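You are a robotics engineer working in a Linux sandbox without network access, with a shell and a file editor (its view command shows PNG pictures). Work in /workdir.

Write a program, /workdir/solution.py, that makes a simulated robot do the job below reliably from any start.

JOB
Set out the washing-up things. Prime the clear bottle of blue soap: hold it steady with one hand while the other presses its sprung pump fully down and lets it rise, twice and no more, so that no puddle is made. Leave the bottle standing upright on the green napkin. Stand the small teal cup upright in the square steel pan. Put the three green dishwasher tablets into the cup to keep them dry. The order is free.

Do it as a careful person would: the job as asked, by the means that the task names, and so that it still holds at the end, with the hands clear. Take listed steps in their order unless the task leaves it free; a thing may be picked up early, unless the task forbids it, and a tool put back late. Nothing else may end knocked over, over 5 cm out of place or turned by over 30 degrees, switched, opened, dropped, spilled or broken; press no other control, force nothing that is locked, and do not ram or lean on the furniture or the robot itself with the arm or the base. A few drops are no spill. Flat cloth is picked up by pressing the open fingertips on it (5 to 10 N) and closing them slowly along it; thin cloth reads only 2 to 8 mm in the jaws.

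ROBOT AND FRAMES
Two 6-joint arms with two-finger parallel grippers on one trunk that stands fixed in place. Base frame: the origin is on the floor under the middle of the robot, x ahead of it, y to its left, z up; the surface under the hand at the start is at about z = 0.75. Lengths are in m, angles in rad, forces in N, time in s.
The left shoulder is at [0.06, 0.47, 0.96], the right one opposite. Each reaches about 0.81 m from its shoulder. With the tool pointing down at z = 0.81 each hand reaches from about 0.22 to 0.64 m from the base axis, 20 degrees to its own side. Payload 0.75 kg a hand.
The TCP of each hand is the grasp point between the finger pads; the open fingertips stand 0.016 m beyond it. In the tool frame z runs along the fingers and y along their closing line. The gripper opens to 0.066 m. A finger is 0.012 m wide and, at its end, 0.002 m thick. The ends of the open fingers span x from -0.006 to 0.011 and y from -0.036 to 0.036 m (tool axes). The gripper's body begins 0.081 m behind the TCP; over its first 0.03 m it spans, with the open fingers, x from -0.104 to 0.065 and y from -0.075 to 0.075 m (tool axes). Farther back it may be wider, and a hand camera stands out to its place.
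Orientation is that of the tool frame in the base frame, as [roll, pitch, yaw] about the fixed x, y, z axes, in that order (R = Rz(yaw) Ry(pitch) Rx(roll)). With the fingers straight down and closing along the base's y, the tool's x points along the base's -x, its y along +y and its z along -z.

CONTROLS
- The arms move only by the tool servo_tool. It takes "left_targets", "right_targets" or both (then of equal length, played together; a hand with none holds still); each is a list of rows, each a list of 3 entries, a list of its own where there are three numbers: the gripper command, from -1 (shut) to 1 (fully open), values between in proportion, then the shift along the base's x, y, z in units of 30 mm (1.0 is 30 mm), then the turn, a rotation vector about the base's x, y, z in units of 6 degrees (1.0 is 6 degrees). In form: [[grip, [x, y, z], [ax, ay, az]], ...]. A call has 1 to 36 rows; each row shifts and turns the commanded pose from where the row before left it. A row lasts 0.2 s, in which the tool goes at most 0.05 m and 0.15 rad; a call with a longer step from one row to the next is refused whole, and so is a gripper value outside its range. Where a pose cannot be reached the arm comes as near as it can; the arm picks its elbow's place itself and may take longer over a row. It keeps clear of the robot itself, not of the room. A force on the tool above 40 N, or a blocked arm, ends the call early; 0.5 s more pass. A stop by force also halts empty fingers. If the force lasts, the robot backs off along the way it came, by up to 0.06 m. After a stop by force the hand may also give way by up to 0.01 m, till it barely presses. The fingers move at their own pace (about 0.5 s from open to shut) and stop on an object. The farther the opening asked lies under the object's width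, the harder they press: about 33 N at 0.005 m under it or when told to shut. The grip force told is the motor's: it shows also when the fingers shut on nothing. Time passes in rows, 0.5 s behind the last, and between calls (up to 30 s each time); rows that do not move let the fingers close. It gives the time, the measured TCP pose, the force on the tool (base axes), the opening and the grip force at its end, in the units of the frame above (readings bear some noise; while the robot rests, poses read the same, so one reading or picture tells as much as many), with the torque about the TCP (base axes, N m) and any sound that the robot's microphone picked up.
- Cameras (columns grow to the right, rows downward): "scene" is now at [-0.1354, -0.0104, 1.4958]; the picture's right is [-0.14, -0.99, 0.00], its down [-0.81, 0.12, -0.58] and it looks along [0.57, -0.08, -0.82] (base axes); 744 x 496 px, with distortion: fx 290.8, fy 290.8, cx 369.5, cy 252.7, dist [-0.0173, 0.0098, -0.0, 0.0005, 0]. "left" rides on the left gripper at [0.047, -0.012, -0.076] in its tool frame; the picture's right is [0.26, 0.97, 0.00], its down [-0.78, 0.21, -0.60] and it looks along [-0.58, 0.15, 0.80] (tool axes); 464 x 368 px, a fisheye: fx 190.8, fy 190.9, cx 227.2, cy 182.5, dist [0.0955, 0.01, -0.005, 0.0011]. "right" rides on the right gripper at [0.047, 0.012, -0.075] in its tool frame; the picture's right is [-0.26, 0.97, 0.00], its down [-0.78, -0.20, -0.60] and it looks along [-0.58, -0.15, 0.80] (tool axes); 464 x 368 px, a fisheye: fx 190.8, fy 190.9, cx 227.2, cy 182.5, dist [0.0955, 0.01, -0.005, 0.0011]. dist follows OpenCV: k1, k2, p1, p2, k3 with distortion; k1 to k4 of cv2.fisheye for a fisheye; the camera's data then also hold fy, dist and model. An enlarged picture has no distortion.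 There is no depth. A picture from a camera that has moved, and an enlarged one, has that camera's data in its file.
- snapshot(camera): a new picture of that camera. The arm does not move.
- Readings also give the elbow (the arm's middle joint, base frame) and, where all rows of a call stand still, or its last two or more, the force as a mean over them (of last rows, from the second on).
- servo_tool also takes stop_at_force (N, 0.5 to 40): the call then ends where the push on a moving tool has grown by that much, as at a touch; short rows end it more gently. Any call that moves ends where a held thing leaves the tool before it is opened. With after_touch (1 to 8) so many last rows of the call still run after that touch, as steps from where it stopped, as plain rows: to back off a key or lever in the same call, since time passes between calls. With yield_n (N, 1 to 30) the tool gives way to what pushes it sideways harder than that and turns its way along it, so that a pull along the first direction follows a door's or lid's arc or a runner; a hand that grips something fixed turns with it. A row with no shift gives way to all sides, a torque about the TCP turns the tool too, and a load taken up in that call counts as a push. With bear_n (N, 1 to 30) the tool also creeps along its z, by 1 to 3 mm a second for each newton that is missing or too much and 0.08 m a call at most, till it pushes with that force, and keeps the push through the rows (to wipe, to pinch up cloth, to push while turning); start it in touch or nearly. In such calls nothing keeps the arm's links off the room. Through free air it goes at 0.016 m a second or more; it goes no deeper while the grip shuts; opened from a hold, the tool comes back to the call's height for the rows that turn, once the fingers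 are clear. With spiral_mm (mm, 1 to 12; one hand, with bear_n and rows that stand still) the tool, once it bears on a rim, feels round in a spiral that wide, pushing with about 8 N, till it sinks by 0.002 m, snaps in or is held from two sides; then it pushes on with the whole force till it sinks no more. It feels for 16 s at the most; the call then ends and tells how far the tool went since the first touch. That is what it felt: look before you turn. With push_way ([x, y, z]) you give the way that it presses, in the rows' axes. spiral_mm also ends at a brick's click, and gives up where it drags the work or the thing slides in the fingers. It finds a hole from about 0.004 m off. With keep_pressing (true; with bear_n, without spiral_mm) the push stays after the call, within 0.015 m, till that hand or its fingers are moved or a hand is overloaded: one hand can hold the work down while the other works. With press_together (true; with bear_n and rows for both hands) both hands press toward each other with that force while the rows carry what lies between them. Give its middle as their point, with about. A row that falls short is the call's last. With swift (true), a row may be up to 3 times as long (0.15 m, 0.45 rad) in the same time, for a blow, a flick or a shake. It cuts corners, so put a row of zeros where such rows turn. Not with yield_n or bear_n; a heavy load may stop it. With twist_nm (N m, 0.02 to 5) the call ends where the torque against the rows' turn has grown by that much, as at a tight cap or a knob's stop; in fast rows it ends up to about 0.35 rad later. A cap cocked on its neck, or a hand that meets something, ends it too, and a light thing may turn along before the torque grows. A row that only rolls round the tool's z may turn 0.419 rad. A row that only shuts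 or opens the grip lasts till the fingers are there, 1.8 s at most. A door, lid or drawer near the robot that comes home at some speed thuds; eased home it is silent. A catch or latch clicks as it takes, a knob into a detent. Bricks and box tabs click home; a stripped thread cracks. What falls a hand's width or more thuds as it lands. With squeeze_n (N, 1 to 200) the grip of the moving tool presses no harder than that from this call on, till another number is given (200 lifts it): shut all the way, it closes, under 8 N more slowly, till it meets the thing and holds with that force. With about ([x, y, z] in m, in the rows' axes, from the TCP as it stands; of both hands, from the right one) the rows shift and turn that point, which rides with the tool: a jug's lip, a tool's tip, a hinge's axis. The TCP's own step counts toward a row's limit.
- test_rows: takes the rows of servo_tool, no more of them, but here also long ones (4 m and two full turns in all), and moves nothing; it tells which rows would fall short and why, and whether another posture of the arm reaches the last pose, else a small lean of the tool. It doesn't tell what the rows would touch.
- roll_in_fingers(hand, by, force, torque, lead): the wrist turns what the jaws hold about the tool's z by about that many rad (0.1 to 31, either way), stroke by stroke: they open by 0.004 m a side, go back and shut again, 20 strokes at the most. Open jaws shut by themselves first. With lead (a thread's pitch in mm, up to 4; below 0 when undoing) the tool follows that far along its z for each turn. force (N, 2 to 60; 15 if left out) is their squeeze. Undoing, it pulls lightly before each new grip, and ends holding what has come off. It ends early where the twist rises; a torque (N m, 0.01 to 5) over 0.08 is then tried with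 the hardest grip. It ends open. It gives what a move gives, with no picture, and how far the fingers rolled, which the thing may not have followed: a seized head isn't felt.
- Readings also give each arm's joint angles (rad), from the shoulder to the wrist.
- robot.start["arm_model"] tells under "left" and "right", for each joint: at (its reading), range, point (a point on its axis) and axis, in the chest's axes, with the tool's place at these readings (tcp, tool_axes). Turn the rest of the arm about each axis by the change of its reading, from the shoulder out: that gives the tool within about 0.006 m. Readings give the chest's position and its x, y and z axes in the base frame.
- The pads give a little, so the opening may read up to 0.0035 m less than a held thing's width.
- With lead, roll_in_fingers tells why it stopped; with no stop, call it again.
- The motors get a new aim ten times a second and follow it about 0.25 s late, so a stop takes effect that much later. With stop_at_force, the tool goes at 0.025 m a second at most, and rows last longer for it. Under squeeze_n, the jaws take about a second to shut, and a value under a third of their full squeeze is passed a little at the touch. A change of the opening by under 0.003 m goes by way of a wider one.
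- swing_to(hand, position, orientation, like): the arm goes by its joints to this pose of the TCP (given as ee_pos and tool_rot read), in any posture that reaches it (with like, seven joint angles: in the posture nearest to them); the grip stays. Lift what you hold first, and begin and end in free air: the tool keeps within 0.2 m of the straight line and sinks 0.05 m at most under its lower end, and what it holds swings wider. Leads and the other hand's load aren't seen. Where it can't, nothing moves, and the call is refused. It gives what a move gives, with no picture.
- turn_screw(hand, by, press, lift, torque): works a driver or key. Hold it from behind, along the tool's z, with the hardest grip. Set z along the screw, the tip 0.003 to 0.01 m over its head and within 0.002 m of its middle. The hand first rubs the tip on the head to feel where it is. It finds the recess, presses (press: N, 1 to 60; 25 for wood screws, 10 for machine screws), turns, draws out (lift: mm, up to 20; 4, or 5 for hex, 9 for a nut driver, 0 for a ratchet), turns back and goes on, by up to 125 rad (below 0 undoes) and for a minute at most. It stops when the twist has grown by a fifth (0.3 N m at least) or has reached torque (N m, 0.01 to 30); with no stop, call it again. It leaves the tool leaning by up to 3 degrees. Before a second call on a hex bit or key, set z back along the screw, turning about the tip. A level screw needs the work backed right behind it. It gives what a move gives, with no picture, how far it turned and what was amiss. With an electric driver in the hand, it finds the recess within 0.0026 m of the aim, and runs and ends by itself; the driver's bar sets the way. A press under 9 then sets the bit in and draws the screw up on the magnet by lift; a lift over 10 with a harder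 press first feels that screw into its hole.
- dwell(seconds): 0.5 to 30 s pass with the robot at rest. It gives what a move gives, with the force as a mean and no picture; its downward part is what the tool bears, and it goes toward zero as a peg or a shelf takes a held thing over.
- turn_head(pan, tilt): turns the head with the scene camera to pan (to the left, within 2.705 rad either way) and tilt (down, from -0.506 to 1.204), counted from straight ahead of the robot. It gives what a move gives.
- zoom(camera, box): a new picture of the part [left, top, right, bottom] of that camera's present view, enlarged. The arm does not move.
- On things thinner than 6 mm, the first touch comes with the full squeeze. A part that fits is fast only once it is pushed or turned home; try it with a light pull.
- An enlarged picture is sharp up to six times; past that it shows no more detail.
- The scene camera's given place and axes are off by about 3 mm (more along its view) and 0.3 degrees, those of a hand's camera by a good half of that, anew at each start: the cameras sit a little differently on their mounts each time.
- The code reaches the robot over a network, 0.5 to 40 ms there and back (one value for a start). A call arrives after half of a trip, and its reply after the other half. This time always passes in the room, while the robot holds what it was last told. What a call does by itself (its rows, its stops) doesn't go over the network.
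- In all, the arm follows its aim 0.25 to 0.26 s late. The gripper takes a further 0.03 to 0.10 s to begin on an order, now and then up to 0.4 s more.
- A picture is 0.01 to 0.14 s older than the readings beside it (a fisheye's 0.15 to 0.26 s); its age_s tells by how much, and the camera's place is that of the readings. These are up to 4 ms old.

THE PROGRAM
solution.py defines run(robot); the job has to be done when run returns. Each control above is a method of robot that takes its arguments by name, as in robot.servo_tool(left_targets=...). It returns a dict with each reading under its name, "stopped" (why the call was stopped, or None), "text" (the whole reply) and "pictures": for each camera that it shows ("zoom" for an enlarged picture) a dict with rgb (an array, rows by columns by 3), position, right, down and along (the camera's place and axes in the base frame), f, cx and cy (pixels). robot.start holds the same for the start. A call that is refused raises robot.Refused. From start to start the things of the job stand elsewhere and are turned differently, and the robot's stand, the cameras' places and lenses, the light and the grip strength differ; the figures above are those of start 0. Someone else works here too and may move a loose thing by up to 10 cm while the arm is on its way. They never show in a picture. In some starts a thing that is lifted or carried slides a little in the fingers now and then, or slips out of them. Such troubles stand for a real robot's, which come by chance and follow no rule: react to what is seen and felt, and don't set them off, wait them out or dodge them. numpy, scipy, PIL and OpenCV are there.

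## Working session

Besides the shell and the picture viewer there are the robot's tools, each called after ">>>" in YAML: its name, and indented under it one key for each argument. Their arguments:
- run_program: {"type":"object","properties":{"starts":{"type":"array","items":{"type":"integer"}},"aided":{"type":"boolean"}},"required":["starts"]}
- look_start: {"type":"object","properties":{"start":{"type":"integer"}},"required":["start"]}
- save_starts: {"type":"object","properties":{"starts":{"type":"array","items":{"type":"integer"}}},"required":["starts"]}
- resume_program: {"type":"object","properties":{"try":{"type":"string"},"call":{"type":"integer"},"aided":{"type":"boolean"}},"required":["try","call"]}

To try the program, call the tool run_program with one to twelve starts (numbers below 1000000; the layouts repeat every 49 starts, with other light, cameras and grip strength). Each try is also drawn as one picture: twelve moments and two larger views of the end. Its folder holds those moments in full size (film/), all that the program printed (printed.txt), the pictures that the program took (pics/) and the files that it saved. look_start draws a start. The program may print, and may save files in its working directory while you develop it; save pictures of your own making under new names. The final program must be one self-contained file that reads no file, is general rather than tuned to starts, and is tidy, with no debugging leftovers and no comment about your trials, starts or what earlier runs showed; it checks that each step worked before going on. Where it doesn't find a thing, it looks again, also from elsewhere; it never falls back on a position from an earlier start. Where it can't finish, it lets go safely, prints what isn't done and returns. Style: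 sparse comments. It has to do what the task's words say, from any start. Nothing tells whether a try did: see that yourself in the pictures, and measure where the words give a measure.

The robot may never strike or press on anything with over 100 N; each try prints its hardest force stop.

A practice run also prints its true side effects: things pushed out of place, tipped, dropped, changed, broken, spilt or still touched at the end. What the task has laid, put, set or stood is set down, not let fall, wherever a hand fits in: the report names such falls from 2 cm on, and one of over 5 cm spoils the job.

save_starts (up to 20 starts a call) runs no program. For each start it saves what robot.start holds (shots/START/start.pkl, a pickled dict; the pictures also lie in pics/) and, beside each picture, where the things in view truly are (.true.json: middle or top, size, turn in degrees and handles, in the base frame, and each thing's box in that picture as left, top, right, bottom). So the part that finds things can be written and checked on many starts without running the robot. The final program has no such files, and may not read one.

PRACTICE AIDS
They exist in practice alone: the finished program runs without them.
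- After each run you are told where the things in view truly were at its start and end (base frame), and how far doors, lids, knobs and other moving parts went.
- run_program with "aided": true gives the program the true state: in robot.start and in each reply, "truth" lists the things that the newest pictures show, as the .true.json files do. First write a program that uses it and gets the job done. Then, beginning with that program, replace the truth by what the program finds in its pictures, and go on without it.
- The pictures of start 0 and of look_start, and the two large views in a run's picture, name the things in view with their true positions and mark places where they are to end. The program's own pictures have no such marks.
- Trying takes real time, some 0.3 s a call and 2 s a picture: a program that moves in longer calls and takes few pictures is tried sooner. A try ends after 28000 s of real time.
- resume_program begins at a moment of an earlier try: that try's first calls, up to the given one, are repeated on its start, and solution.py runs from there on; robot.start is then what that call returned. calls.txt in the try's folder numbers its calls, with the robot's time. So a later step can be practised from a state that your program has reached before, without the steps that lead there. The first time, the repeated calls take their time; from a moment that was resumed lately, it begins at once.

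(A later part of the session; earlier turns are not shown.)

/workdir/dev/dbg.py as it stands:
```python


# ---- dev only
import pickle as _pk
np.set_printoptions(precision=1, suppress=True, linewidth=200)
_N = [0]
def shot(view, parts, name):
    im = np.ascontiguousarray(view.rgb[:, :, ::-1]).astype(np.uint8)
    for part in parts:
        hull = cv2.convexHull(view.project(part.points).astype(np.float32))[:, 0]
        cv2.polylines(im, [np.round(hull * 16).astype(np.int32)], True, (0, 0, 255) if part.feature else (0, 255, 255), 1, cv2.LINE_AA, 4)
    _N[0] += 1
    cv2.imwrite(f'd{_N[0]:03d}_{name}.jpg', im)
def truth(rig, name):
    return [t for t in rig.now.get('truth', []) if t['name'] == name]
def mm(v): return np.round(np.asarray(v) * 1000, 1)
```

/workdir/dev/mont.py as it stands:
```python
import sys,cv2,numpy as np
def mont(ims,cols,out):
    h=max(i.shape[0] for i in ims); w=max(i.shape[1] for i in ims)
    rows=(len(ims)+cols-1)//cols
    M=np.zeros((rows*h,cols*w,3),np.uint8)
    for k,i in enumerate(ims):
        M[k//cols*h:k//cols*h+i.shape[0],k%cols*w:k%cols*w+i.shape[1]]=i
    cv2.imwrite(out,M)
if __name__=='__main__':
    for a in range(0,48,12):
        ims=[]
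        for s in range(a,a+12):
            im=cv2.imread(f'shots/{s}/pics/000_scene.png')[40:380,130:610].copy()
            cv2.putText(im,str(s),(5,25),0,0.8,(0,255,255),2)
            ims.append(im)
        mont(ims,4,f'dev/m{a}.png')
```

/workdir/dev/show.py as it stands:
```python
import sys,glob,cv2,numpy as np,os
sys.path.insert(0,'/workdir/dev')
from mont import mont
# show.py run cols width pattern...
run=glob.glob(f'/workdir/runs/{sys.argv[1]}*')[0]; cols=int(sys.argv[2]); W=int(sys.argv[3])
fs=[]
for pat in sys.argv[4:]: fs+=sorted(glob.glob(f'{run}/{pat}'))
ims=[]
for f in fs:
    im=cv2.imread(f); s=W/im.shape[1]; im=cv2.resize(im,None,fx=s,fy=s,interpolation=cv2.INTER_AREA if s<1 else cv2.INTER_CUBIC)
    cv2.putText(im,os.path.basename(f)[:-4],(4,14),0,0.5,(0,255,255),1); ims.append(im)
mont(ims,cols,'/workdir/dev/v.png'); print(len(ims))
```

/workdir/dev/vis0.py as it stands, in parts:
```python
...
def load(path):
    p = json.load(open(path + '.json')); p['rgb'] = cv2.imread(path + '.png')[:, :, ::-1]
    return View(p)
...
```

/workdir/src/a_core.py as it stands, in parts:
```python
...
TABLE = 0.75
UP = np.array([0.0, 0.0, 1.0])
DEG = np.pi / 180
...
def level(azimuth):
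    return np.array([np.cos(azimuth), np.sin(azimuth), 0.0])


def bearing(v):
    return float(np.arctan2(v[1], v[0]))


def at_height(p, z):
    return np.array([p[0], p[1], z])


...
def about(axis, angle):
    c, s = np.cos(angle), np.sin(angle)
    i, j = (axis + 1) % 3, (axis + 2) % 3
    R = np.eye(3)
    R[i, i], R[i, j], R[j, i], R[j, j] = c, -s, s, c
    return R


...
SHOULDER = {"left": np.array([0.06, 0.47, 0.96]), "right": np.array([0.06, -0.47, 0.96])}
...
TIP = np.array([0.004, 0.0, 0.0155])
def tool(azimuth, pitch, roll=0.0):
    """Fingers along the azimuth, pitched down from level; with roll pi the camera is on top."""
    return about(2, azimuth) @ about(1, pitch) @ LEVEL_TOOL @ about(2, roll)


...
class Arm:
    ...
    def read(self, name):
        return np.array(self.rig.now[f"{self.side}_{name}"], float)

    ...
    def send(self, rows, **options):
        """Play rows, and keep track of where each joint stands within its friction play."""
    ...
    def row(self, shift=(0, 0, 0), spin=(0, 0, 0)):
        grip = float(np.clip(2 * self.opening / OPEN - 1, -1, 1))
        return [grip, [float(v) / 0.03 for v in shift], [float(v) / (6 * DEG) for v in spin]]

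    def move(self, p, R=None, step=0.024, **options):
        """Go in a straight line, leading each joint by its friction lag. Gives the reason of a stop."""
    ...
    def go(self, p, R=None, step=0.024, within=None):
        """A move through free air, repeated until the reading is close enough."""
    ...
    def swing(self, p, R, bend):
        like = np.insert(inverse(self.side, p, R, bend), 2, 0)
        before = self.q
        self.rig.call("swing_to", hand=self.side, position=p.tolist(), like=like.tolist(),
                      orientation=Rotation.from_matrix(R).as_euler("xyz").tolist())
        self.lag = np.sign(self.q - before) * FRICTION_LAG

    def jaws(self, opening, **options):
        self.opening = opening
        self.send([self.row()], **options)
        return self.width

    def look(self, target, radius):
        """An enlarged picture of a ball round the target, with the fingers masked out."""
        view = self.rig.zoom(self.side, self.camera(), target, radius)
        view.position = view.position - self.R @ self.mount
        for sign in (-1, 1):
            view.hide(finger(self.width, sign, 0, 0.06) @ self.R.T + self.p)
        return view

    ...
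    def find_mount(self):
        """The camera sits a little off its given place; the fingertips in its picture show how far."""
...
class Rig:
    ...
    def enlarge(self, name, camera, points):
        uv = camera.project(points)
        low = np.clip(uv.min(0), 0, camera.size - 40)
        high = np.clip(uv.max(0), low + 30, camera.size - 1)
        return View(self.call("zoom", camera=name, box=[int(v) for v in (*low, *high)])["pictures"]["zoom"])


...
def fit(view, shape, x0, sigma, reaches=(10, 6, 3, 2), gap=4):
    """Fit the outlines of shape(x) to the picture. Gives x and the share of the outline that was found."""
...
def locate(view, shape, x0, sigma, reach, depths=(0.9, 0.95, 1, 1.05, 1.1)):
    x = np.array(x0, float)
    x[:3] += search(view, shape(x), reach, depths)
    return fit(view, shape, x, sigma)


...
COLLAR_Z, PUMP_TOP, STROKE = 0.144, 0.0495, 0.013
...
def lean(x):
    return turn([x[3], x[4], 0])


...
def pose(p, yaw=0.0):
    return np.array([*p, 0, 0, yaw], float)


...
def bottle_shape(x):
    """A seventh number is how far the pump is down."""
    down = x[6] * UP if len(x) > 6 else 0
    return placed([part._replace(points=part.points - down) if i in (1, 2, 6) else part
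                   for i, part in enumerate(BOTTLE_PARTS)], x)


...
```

>>> run_program:
  starts: [0]
  aided: true

```text
start 0: the program ran to its end; ended at 134 s after 117 calls; force stops 0; side effects: none; picture: runs/016_start0/film.png
truly, at the start (base frame, m): hand soap bottle middle [0.389, -0.027, 0.828], turned 178.0 degrees; hand soap pump middle [0.389, -0.023, 0.928], slid to -0.0 (shut 0.0, open 0.013); green napkin middle [0.52, -0.26, 0.75], its own corners [[0.647, -0.091, 0.75], [0.35, -0.133, 0.75], [0.392, -0.43, 0.75], [0.689, -0.388, 0.75]], 100% lying open; brush cup middle [0.4, 0.25, 0.788], turned 180.0 degrees; cakepan top [0.55, 0.14, 0.754], turned 180.0 degrees; dishwasher tablet middle [0.396, 0.129, 0.758], turned -81.0 degrees; dishwasher tablet middle [0.312, 0.131, 0.758], turned -93.0 degrees; dishwasher tablet middle [0.299, 0.016, 0.758], turned -5.0 degrees; cake pan middle [0.55, 0.14, 0.772], turned 180.0 degrees; bunch of keys middle [0.4, -0.28, 0.754], turned -150.0 degrees
truly, at the end (base frame, m): hand soap bottle middle [0.412, 0.006, 0.828], turned 170.0 degrees; hand soap pump middle [0.413, 0.01, 0.928], slid to -0.0 (shut 0.0, open 0.013); green napkin middle [0.52, -0.26, 0.75], its own corners [[0.647, -0.091, 0.75], [0.35, -0.133, 0.75], [0.392, -0.43, 0.75], [0.689, -0.388, 0.75]], 100% lying open; brush cup middle [0.4, 0.25, 0.788], turned 180.0 degrees; cakepan top [0.55, 0.14, 0.754], turned 180.0 degrees; dishwasher tablet middle [0.396, 0.129, 0.758], turned -81.0 degrees; dishwasher tablet middle [0.312, 0.131, 0.758], turned -93.0 degrees; dishwasher tablet middle [0.299, 0.016, 0.758], turned -5.0 degrees; cake pan middle [0.55, 0.14, 0.772], turned 180.0 degrees;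 bunch of keys middle [0.4, -0.28, 0.754], turned -150.0 degrees; fork middle [0.71, 0.2, 0.756], turned 180.0 degrees; orange middle [0.784, -0.029, 0.793], turned -180.0 degrees; fruit bowl middle [0.82, -0.04, 0.788], turned 180.0 degrees
truly, parts that move: hand soap pump slides from 0 (shut) to 13 (open) mm: -0 at the start, -0 to 8.4 on the way, -0 at the end
-0.028, 0.829], 2, 172.0)]
-- -3.0 0 8
dn rel [ 0.8 -1.4 32.6] lean [1.3 1.6] 0.51 w 66.0 0.7 F [-13.  -12.4  19.4] [([0.396, -0.024, 0.829], 0, 171.0)]
shut rel [ 0.6 -0.3 34.4] lean [1.1 1.8] 0.51 w 60.4 33.1 F [-10.8  -9.1  19. ] [([0.398, -0.023, 0.829], 0, 172.0)]
lift rel [-1.1  1.6 36.7] lean [1.4 1.6] 0.67 w 28.5 32.7 F [  8.7   8.7 -14. ] [([0.399, -0.024, 0.829], 0, 172.0)]
-- 0 0 8
dn rel [ 3.4  2.8 31.2] lean [1.6 1.2] 0.35 w 66.0 0.0 F [ -8.3 -10.3  14.3] [([0.404, -0.019, 0.829], 1, 174.0)]
shut rel [ 3.1  8.3 32.5] lean [1.5 1.2] 0.39 w 49.2 33.2 F [-3. -5. 14.] [([0.408, -0.018, 0.83], 2, 174.0)]
lift rel [ 3.7 10.  33.7] lean [1.4 1.3] 0.29 w 48.1 29.2 F [ 14.4  11.4 -15.1] [([0.403, -0.021, 0.834], 4, 174.0)]
-- 0 3.0 8
dn rel [ 1.4  5.2 38.1] lean [1.2 1. ] 0.43 w 66.0 0.0 F [-9.8 -9.7 13.8] [([0.405, -0.014, 0.829], 1, 173.0)]
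shut rel [ 2.3  8.4 40.3] lean [1.4 1.3] 0.49 w 52.5 33.0 F [-3.6 -4.3 11.7] [([0.409, -0.015, 0.831], 4, 172.0)]
lift rel [ 0.1  5.7 45.7] lean [1.  1.4] 0.47 w 31.3 32.4 F [-1.3 -0.5  2.4] [([0.406, -0.013, 0.829], 1, 172.0)]
-- 0 -3.0 8
dn rel [-0.7 -0.1 30.5] lean [2. 1.] 0.44 w 66.0 0.3 F [-11.1 -11.7  13.5] [([0.409, -0.014, 0.829], 1, 169.0)]
shut rel [-3.3  2.  34.3] lean [0.9 1.5] 0.74 w 64.2 30.2 F [-10.2 -10.7  11.9] [([0.41, -0.014, 0.829], 1, 169.0)]
lift rel [-2.3  2.7 37.6] lean [0.2 1.1] 0.47 w 28.5 33.1 F [ 6.6  6.7 -8.7] [([0.411, -0.017, 0.831], 1, 169.0)]
-- 2.0 0 20
dn rel [ 0.9  5.9 21.3] lean [2.  0.9] 0.14 w 66.0 0.1 F [-0.1  0.   9.9] [([0.419, -0.012, 0.829], 0, 169.0)]
shut rel [-3.   5.7 29.2] lean [2.1 0.9] 0.56 w 29.8 32.4 F [-2.6 -2.9  9.5] [([0.41, -0.009, 0.829], 1, 169.0)]
lift rel [-3.9  5.8 30.1] lean [1.8 0.9] 0.56 w 29.8 32.7 F [ -0.5  -2.1 -13.9] [([0.401, -0.014, 0.833], 2, 169.0)]
-- -3.0 0 20
dn rel [-1.9  0.2 26.9] lean [1.8 0.7] 0.29 w 65.8 0.2 F [-6.6 -7.3  9.5] [([0.408, -0.006, 0.829], 0, 169.0)]
shut rel [-4.3  5.9 29.7] lean [1.9 0.7] 0.56 w 30.4 32.7 F [-7.6 -8.6  7.2] [([0.411, -0.005, 0.829], 1, 169.0)]
lift rel [-5.5  6.5 30.7] lean [1.7 0.8] 0.58 w 30.4 33.0 F [  1.9   0.3 -14.1] [([0.406, -0.009, 0.837], 1, 170.0)]
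-- 0.0 0 -3
dn rel [-0.3  0.7 20.8] lean [1.8 0.8] 0.21 w 66.0 0.1 F [-7.5 -7.1 13.2] [([0.415, -0.001, 0.828], 0, 170.0)]
shut rel [ 0.7 -1.5 25.4] lean [1.7 0.8] 0.21 w 34.3 32.8 F [-8.7 -8.5 17.6] [([0.416, 0.005, 0.829], 0, 170.0)]
lift rel [ 1.6 -2.  24.6] lean [1.6 0.7] 0.25 w 34.2 32.2 F [ 13.5  12.2 -16.2] [([0.411, 0.003, 0.83], 2, 170.0)]
```

```bash
cd /workdir; head -14 runs/016_start0/printed.txt | cut -c1-200
```

```text
mount [-1.2 -1.3  2.4]
-- -6.0 0 8
dn rel [-7.9  2.6 32.9] lean [1.  1.4] 0.79 w 66.0 0.4 F [-11.3 -11.8  20.1] [([0.39, -0.026, 0.829], 1, 178.0)]
shut rel [-7.   8.3 33.7] lean [1.5 2. ] 0.27 w 52.4 32.6 F [-6.1 -6.3 19.8] [([0.395, -0.026, 0.83], 3, 176.0)]
lift rel [-7.2  4.  36.6] lean [1.6 1.6] 0.44 w 30.0 32.3 F [ 10.6  10.5 -13.1] [([0.39, -0.028, 0.829], 2, 172.0)]
-- -3.0 0 8
dn rel [ 0.8 -1.4 32.6] lean [1.3 1.6] 0.51 w 66.0 0.7 F [-13.  -12.4  19.4] [([0.396, -0.024, 0.829], 0, 171.0)]
shut rel [ 0.6 -0.3 34.4] lean [1.1 1.8] 0.51 w 60.4 33.1 F [-10.8  -9.1  19. ] [([0.398, -0.023, 0.829], 0, 172.0)]
lift rel [-1.1  1.6 36.7] lean [1.4 1.6] 0.67 w 28.5 32.7 F [  8.7   8.7 -14. ] [([0.399, -0.024, 0.829], 0, 172.0)]
-- 0 0 8
dn rel [ 3.4  2.8 31.2] lean [1.6 1.2] 0.35 w 66.0 0.0 F [ -8.3 -10.3  14.3] [([0.404, -0.019, 0.829], 1, 174.0)]
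shut rel [ 3.1  8.3 32.5] lean [1.5 1.2] 0.39 w 49.2 33.2 F [-3. -5. 14.] [([0.408, -0.018, 0.83], 2, 174.0)]
lift rel [ 3.7 10.  33.7] lean [1.4 1.3] 0.29 w 48.1 29.2 F [ 14.4  11.4 -15.1] [([0.403, -0.021, 0.834], 4, 174.0)]
-- 0 3.0 8
```

```bash
cd /workdir; cat > dev/e13.py <<'EOF'
def run(robot):
    rig = Rig(robot); L, Rr = rig.left, rig.right
    t = truth(rig, 'hand soap bottle')[0]
    B = pose(at_height(t['centre'], TABLE + COLLAR_Z), t['yaw'] * DEG - np.pi / 2)
    Rr.go(np.array([0.30, -0.3, 1.1]), tool(0.6, np.pi / 2))
    L.go(np.array([0.28, 0.40, 1.1]), tool(-0.3, np.pi / 2))
    Rr.find_mount(); L.find_mount(); print('mount', mm(Rr.mount))
    az = bearing(B[:3] - SHOULDER['right']) + 25 * DEG
    R = tool(az, 27 * DEG, np.pi); u = level(az); n = level(az + np.pi / 2)
    Rr.swing(B[:3] - 0.12 * u + 0.13 * UP, R, -1)
    x = B.copy(); Rw = R
    LOW = np.array([-0.0006, 0, 0.0155])
    def tb():
        return [(t['centre'], t.get('tilt'), t['yaw']) for t in truth(rig, 'hand soap bottle')], [t['now'] for t in truth(rig, 'hand soap pump')]
    def rel(x):
        return mm((Rr.p + Rr.R @ LOW - x[:3]) @ lean(x) @ about(2, az))
    def see(x, tag='b'):
        v = Rr.look(x[:3] + 0.0 * UP, 0.08)
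        if tag == 'b': x, q = locate(v, bottle_shape, x, [.01, .01, .01, .07, .07, 1e-4], 0.02)
        else: x, q = max((fit(v, bottle_shape, np.r_[x[:6], d], [.005, .005, .005, .03, .03, 1e-4, 0.01], (14, 8, 4, 2)) for d in (0, 0.0065, 0.013)), key=lambda f: f[1])
        shot(v, bottle_shape(x), tag)
        print(tag, 'rel', rel(x), 'roll', round(np.degrees((lean(x).T @ Rr.R)[2, 1]), 1), mm(x[6:]), round(q, 2), 'w', mm(Rr.width), rig.now['right_gripper_force'], 'F', Rr.read('force'), 'T', np.round(100 * Rr.read('torque') @ Rr.R), tb())
        return x
    Rr.opening = 0.062
    for s, h in ((0.07, 0.05), (0.02, 0.03), (0.008, 0.021)):
        Rr.go(x[:3] - s * u + h * UP - Rw @ LOW, Rw, step=0.012, within=0.0015)
        x = see(x); Rw = lean(x) @ R
    Rr.move(x[:3] - 0.008 * u + 0.014 * UP - Rw @ LOW, Rw, step=0.012); x = see(x, 'near')
    Rr.send([Rr.row()] * 8, bear_n=15, push_way=[0, 0, -1], keep_pressing=True); print(rig.now['text']); x = see(x, 'bear')
    Rr.opening = 0.058
    Rr.send([Rr.row()] * 8, bear_n=15, push_way=[0, 0, -1], keep_pressing=True); x = see(x, 'bear2')
    L.jaws(0.0)
    azl = bearing(B[:3] - SHOULDER['left']); R = tool(azl, 55 * DEG)
    y = B.copy()
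    for dz in (0.07, 0.03, 0.012):
        goal = y[:3] + (PUMP_TOP + dz) * UP - R @ TIP
        L.move(goal, R)
        v = L.look(y[:3] + 0.02 * UP, 0.07)
        y, q = locate(v, bottle_shape, y, [.01, .01, .01, .07, .07, 1e-4], 0.025)
        print('left sees', mm(L.p - goal), mm(y[:3] - B[:3]), y[3:5] / DEG, q); shot(v, bottle_shape(y), 'l')
    top = y[:3] + PUMP_TOP * UP - R @ TIP
    for force in (6, 12, 18):
        L.move(top + 0.004 * UP, R); print('L', mm(L.p - top), L.read('force'))
        t0 = rig.now['time']
        st = L.send([L.row()] * 10, bear_n=force, push_way=[0, 0, -1], keep_pressing=True)
        print(force, 'L', mm(L.p - top), L.read('force'), st, rig.now['time'] - t0)
        x = see(x, 'press')
        L.send([L.row([0, 0, 0.008])] * 6)
        print('L', mm(L.p - top), L.read('force'))
        x = see(x, 'up')
    rig.enlarge('scene', rig.scene, B[:3] + np.array([[.15, .15, 0], [-.15, -.15, 0], [.15, -.15, 0], [-.15, .15, 0]]))
EOF
cat src/a_core.py dev/dbg.py dev/e13.py > solution.py
```

```text
(no output)
```

>>> run_program:
  starts: [0]
  aided: true

```text
start 0: the program ran to its end; ended at 45 s after 43 calls; force stops 0; side effects: spilled 4 ml or g; hand soap is still touched; hand soap pump is still touched; picture: runs/017_start0/film.png
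truly, at the start (base frame, m): hand soap bottle middle [0.389, -0.027, 0.828], turned 178.0 degrees; hand soap pump middle [0.389, -0.023, 0.928], slid to -0.0 (shut 0.0, open 0.013); green napkin middle [0.52, -0.26, 0.75], its own corners [[0.647, -0.091, 0.75], [0.35, -0.133, 0.75], [0.392, -0.43, 0.75], [0.689, -0.388, 0.75]], 100% lying open; brush cup middle [0.4, 0.25, 0.788], turned 180.0 degrees; cakepan top [0.55, 0.14, 0.754], turned 180.0 degrees; dishwasher tablet middle [0.396, 0.129, 0.758], turned -81.0 degrees; dishwasher tablet middle [0.312, 0.131, 0.758], turned -93.0 degrees; dishwasher tablet middle [0.299, 0.016, 0.758], turned -5.0 degrees; cake pan middle [0.55, 0.14, 0.772], turned 180.0 degrees; bunch of keys middle [0.4, -0.28, 0.754], turned -150.0 degrees
truly, at the end (base frame, m): hand soap bottle middle [0.389, -0.027, 0.828], turned 178.0 degrees; hand soap pump middle [0.389, -0.024, 0.926], slid to 0.002 (shut 0.0, open 0.013); green napkin middle [0.52, -0.26, 0.75], its own corners [[0.647, -0.091, 0.75], [0.35, -0.133, 0.75], [0.392, -0.43, 0.75], [0.689, -0.388, 0.75]], 100% lying open; brush cup middle [0.4, 0.25, 0.788], turned 180.0 degrees; cakepan top [0.55, 0.14, 0.754], turned 180.0 degrees; dishwasher tablet middle [0.396, 0.129, 0.758], turned -81.0 degrees; dishwasher tablet middle [0.312, 0.131, 0.758], turned -93.0 degrees; dishwasher tablet middle [0.299, 0.016, 0.758], turned -5.0 degrees; bunch of keys middle [0.4, -0.28, 0.754], turned -150.0 degrees; cake pan middle [0.55, 0.14, 0.772], turned 180.0 degrees; orange middle [0.784, -0.029, 0.793], turned -180.0 degrees; fork middle [0.71, 0.2, 0.756], turned 180.0 degrees
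truly, parts that move: hand soap pump slides from 0 (shut) to 13 (open) mm: -0 at the start, -0 to 13 on the way, 2 at the end
0.11, 0.05]
left_grip_width: 0.066
left_gripper_force: 0.1
left_joint angles: [0.295, -0.424, 0.0, 1.843, 0.017, 1.728, -0.003]
left_elbow: [-0.0061, 0.4901, 1.2579]
right_ee_pos: [0.3758, -0.0418, 0.9184]
right_tool_rot: [-3.07, -1.163, 1.299]
right_force: [-1.3, -0.2, 18.9]
right_mean force: [0.83, 0.59, 15.21]
right_still pressing with: 15
right_torque: [-0.15, -0.04, -0.17]
right_grip_width: 0.0619
right_gripper_force: 0.1
right_joint angles: [0.724, 0.386, 0.0, 1.997, -1.138, -0.66, -2.363]
right_elbow: [0.186, -0.3582, 1.2152]
right joints allow a turn about the tool's z of: [5.411, -0.698]
chest position: [-0.0003, -0.0, 0.9601]
chest axes: [[1.0, 0.0, 0.0002], [0.0, 1.0, 0.0], [-0.0002, 0.0, 1.0]]
head pan, tilt: [-0.145, 0.956]
bear rel [-3.4  1.4 15.2] roll -0.1 [-0.5] 0.81 w 61.9 0.1 F [-1.3 -0.2 18.9] T [-19. -13.   0.] ([([0.389, -0.027, 0.828], 0, 178.0)], [-0.0])
bear2 rel [-1.6  0.8 15.2] roll -0.0 [-1.6] 0.83 w 58.0 0.1 F [-2.  -2.3 22.8] T [-17. -20.  11.] ([([0.389, -0.027, 0.828], 0, 178.0)], [-0.0])
left sees [  2.2  -1.  -14.6] [ -1.5 -12.8   0.3] [-2.3  0.4] 0.8675675675675676
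left sees [ 0.6  3.1 -1.6] [-5.5 -6.  -3.3] [-1.9  0.8] 0.814404432132964
left sees [-0.7 -1.1 -1.1] [-5.1 -2.2 -0.6] [-2.5  0.7] 0.8308157099697885
L [0.3 0.3 7.5] [ 10.1 -17.8   1.3]
6 L [ 2.8  1.9 -2.2] [ 4.7 -8.1  8.6] None 2.599999999999998
press rel [-1.1  1.5 15.2] roll -0.1 [8.6] 0.82 w 58.0 0.1 F [-1.2 -0.6 21.7] T [-15. -17.   6.] ([([0.389, -0.027, 0.828], 0, 178.0)], [0.0094])
L [ 1.9  4.1 17.2] [ 0.7  0.1 -7.4]
up rel [-1.5  1.3 15. ] roll -0.1 [-0.5] 0.81 w 58.0 0.0 F [-1.8 -0.3 23.1] T [-17. -12.   3.] ([([0.389, -0.027, 0.828], 0, 178.0)], [-0.0])
L [-0.3  2.2  6.4] [ 1.4 -2.1  7.3]
12 L [ 0.6  0.7 -5.9] [ 1.   0.1 16.8] None 2.5
press rel [-1.   1.5 14.9] roll -0.1 [12.3] 0.84 w 58.0 0.1 F [-0.8 -0.8 20.5] T [-4. -1. 14.] ([([0.389, -0.027, 0.828], 0, 178.0)], [0.013])
L [-2.   3.1  9.4] [-4.2  7.  -5.7]
up rel [-1.   1.2 14.7] roll -0.1 [-0.9] 0.78 w 58.0 0.0 F [-2.2 -1.9 22. ] T [-2.  1.  6.] ([([0.389, -0.027, 0.828], 0, 178.0)], [-0.0])
L [1.  0.  1.4] [ 1.3 -1.6 10.4]
18 L [ 3.1 -3.1 -6.3] [ 1.  -0.8 23.2] None 2.6000000000000014
press rel [-0.5  1.9 14.8] roll -0.0 [12.4] 0.82 w 58.0 0.1 F [-0.5 -2.  22.5] T [-4.  2. 10.] ([([0.389, -0.028, 0.829], 0, 178.0)], [0.013])
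L [0.2 0.8 4.4] [-3.   3.  -2.2]
up rel [-0.7  1.6 15. ] roll -0.1 [2.5] 0.8 w 58.0 0.1 F [-2.2 -1.2 21.7] T [-9.  4.  9.] ([([0.389, -0.027, 0.828], 0, 178.0)], [0.0026])
```

```bash
cd /workdir; head -34 runs/017_start0/printed.txt | cut -c1-220; f=$(ls runs/017_start0/pics | grep zoom.png | tail -1);  python3 dev/show.py 017 3 400 'd00[69]*.jpg' 'd01[2-4]*' "pics/$f"
```

```text
mount [-1.2 -1.3  2.4]
b rel [-69.4 -10.2  47.5] roll 1.9 [] 0.81 w 61.9 0.1 F [ 2.5 -0.2  5.5] T [-32. -21.   2.] ([([0.389, -0.027, 0.828], 0, 178.0)], [-0.0])
b rel [-19.5   3.7  28.1] roll -0.2 [] 0.79 w 61.9 0.0 F [-12.1  -8.1   1.8] T [-39. -17.   2.] ([([0.389, -0.027, 0.828], 0, 178.0)], [-0.0])
b rel [-8.6  0.2 20.3] roll 0.2 [] 0.81 w 61.9 0.1 F [-11.1 -10.9   2.4] T [ 8. 16. 10.] ([([0.389, -0.027, 0.828], 0, 178.0)], [-0.0])
near rel [-8.4  1.4 16.9] roll 0.1 [-1.6] 0.78 w 61.9 0.1 F [2.6 2.2 6.3] T [-28. -30.  -8.] ([([0.389, -0.027, 0.828], 0, 178.0)], [-0.0])
time: 18.8
left_ee_pos: [0.2757, 0.4008, 1.1036]
left_tool_rot: [-3.124, -0.005, 2.84]
left_force: [4.2, -2.2, 1.7]
left_mean force: [5.42, -2.34, 1.63]
left_torque: [0.01, -0.11, 0.05]
left_grip_width: 0.066
left_gripper_force: 0.1
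left_joint angles: [0.295, -0.424, 0.0, 1.843, 0.017, 1.728, -0.003]
left_elbow: [-0.0061, 0.4901, 1.2579]
right_ee_pos: [0.3758, -0.0418, 0.9184]
right_tool_rot: [-3.07, -1.163, 1.299]
right_force: [-1.3, -0.2, 18.9]
right_mean force: [0.83, 0.59, 15.21]
right_still pressing with: 15
right_torque: [-0.15, -0.04, -0.17]
right_grip_width: 0.0619
right_gripper_force: 0.1
right_joint angles: [0.724, 0.386, 0.0, 1.997, -1.138, -0.66, -2.363]
right_elbow: [0.186, -0.3582, 1.2152]
right joints allow a turn about the tool's z of: [5.411, -0.698]
chest position: [-0.0003, -0.0, 0.9601]
chest axes: [[1.0, 0.0, 0.0002], [0.0, 1.0, 0.0], [-0.0002, 0.0, 1.0]]
head pan, tilt: [-0.145, 0.956]
bear rel [-3.4  1.4 15.2] roll -0.1 [-0.5] 0.81 w 61.9 0.1 F [-1.3 -0.2 18.9] T [-19. -13.   0.] ([([0.389, -0.027, 0.828], 0, 178.0)], [-0.0])
bear2 rel [-1.6  0.8 15.2] roll -0.0 [-1.6] 0.83 w 58.0 0.1 F [-2.  -2.3 22.8] T [-17. -20.  11.] ([([0.389, -0.027, 0.828], 0, 178.0)], [-0.0])
left sees [  2.2  -1.  -14.6] [ -1.5 -12.8   0.3] [-2.3  0.4] 0.8675675675675676
left sees [ 0.6  3.1 -1.6] [-5.5 -6.  -3.3] [-1.9  0.8] 0.814404432132964
left sees [-0.7 -1.1 -1.1] [-5.1 -2.2 -0.6] [-2.5  0.7] 0.8308157099697885
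6
```

View /workdir/dev/v.png

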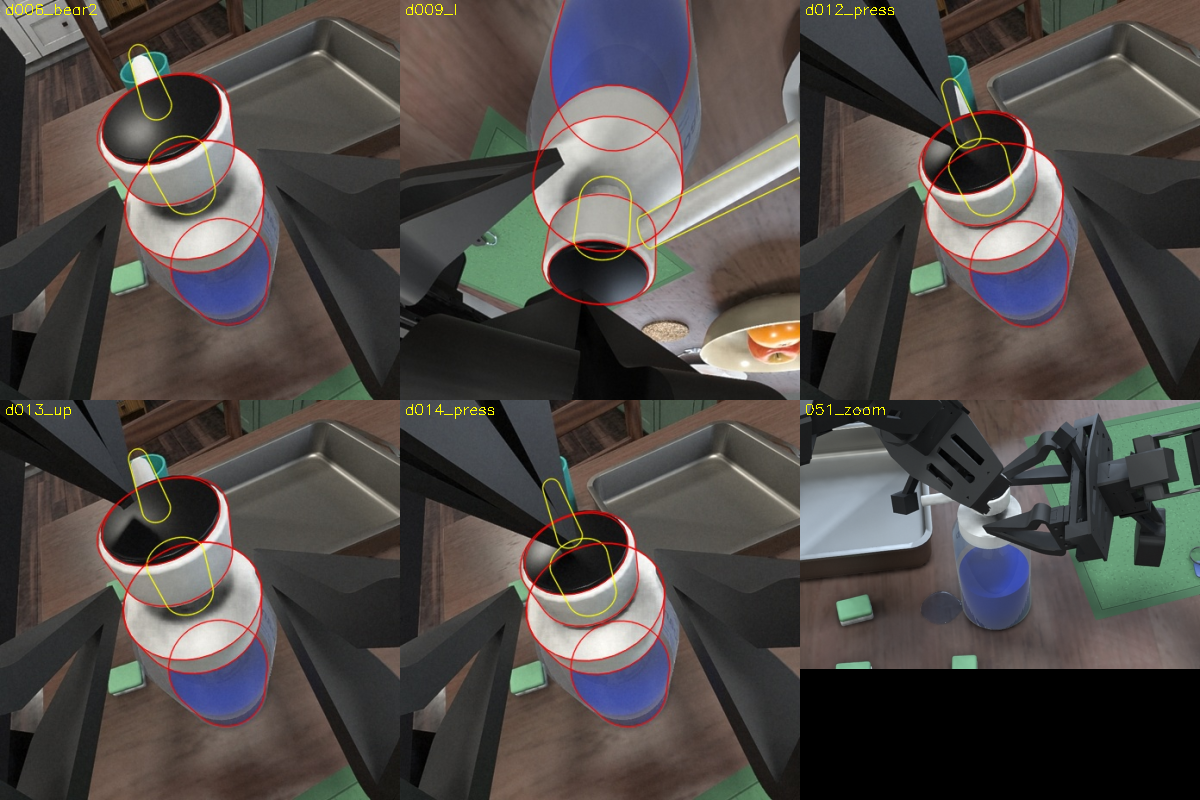

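```bash
cd /workdir; python3 - <<'EOF'
import json,glob
seen=set()
for f in sorted(glob.glob('shots/0/pics/*.true.json')):
    d=json.load(open(f))
    items=d if isinstance(d,list) else d.get('things',d)
    for t in items:
        if t['name'] not in seen:
            seen.add(t['name']); print({k:v for k,v in t.items() if k not in('box',)})
EOF
ls shots/0 shots/0/pics; cat dev/vis0.py | head -30; cat dev/mont.py
```

```text
{'name': 'hand soap bottle', 'centre': [0.389, -0.027, 0.828], 'size': [0.078, 0.078, 0.157], 'yaw': 178.0, 'tilt': 0, 'foot_top_z': [0.75, 0.907]}
{'name': 'hand soap pump', 'centre': [0.389, -0.023, 0.928], 'handles': [[0.389, -0.027, 0.944]], 'moves': 'slides', 'axis': [0.0, 0.0, -1.0], 'now': -0.0, 'shut_open': [0.0, 0.013]}
{'name': 'green napkin', 'centre': [0.52, -0.26, 0.75], 'corners': [[0.392, -0.43, 0.75], [0.689, -0.388, 0.75], [0.647, -0.091, 0.75], [0.35, -0.133, 0.75]], 'top_z': 0.753, 'own_corners': [[0.647, -0.091, 0.75], [0.35, -0.133, 0.75], [0.392, -0.43, 0.75], [0.689, -0.388, 0.75]], 'lies_open': 1.0}
{'name': 'brush cup', 'centre': [0.4, 0.25, 0.788], 'size': [0.064, 0.061, 0.075], 'yaw': 180.0, 'tilt': 0, 'foot_top_z': [0.75, 0.825]}
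{'name': 'cakepan', 'top': [0.55, 0.14, 0.754], 'size': [0.194, 0.194], 'yaw': 180.0}
{'name': 'dishwasher tablet', 'centre': [0.396, 0.129, 0.758], 'size': [0.036, 0.026, 0.016], 'yaw': -81.0, 'tilt': 0, 'foot_top_z': [0.75, 0.766]}
{'name': 'cake pan', 'centre': [0.55, 0.14, 0.772], 'size': [0.2, 0.2, 0.045], 'yaw': 180.0, 'tilt': 0, 'foot_top_z': [0.75, 0.795]}
{'name': 'bunch of keys', 'centre': [0.4, -0.28, 0.754], 'size': [0.07, 0.064, 0.007], 'yaw': -150.0, 'tilt': 4, 'foot_top_z': [0.748, 0.76]}
shots/0:
pics
start.pkl

shots/0/pics:
000_left.json
000_left.png
000_left.true.json
000_right.json
000_right.png
000_right.true.json
000_scene.json
000_scene.png
000_scene.true.json
import numpy as np, cv2, json, pickle
from scipy.spatial.transform import Rotation as Rot
from scipy.ndimage import map_coordinates
from scipy.optimize import least_squares

class View:
    def __init__(s, pic):
        s.rgb = np.asarray(pic['rgb']); s.pos = np.array(pic['position'], float)
        u, _, v = np.linalg.svd(np.column_stack([pic['right'], pic['down'], pic['along']]))
        s.R = u @ v
        s.f = np.array([pic['f'], pic.get('fy', pic['f'])]); s.c = np.array([pic['cx'], pic['cy']])
        s.k = pic.get('dist'); s.model = pic.get('model')
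    def project(s, X):
        x, y, z = ((np.atleast_2d(X) - s.pos) @ s.R).T
        if s.model == 'fisheye':
            r = np.hypot(x, y) + 1e-12; t = np.arctan2(r, z); k = s.k
            g = t * (1 + k[0] * t**2 + k[1] * t**4 + k[2] * t**6 + k[3] * t**8) / r
        else:
            g = 1 / z
            if s.model:
                r2 = (x * x + y * y) * g * g
                g = g * (1 + s.k[0] * r2 + s.k[1] * r2**2)
        return np.column_stack([x * g, y * g]) * s.f + s.c
def load(path):
    p = json.load(open(path + '.json')); p['rgb'] = cv2.imread(path + '.png')[:, :, ::-1]
    return View(p)
def ring(r, z, n=48):
    a = np.arange(n) * 2 * np.pi / n
    return np.column_stack([r * np.cos(a), r * np.sin(a), np.full(n, z)])
def rrect(a, b, r, z, n=5):
import sys,cv2,numpy as np
def mont(ims,cols,out):
    h=max(i.shape[0] for i in ims); w=max(i.shape[1] for i in ims)
    rows=(len(ims)+cols-1)//cols
    M=np.zeros((rows*h,cols*w,3),np.uint8)
    for k,i in enumerate(ims):
        M[k//cols*h:k//cols*h+i.shape[0],k%cols*w:k%cols*w+i.shape[1]]=i
    cv2.imwrite(out,M)
if __name__=='__main__':
    for a in range(0,48,12):
        ims=[]
        for s in range(a,a+12):
            im=cv2.imread(f'shots/{s}/pics/000_scene.png')[40:380,130:610].copy()
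            cv2.putText(im,str(s),(5,25),0,0.8,(0,255,255),2)
            ims.append(im)
        mont(ims,4,f'dev/m{a}.png')
```

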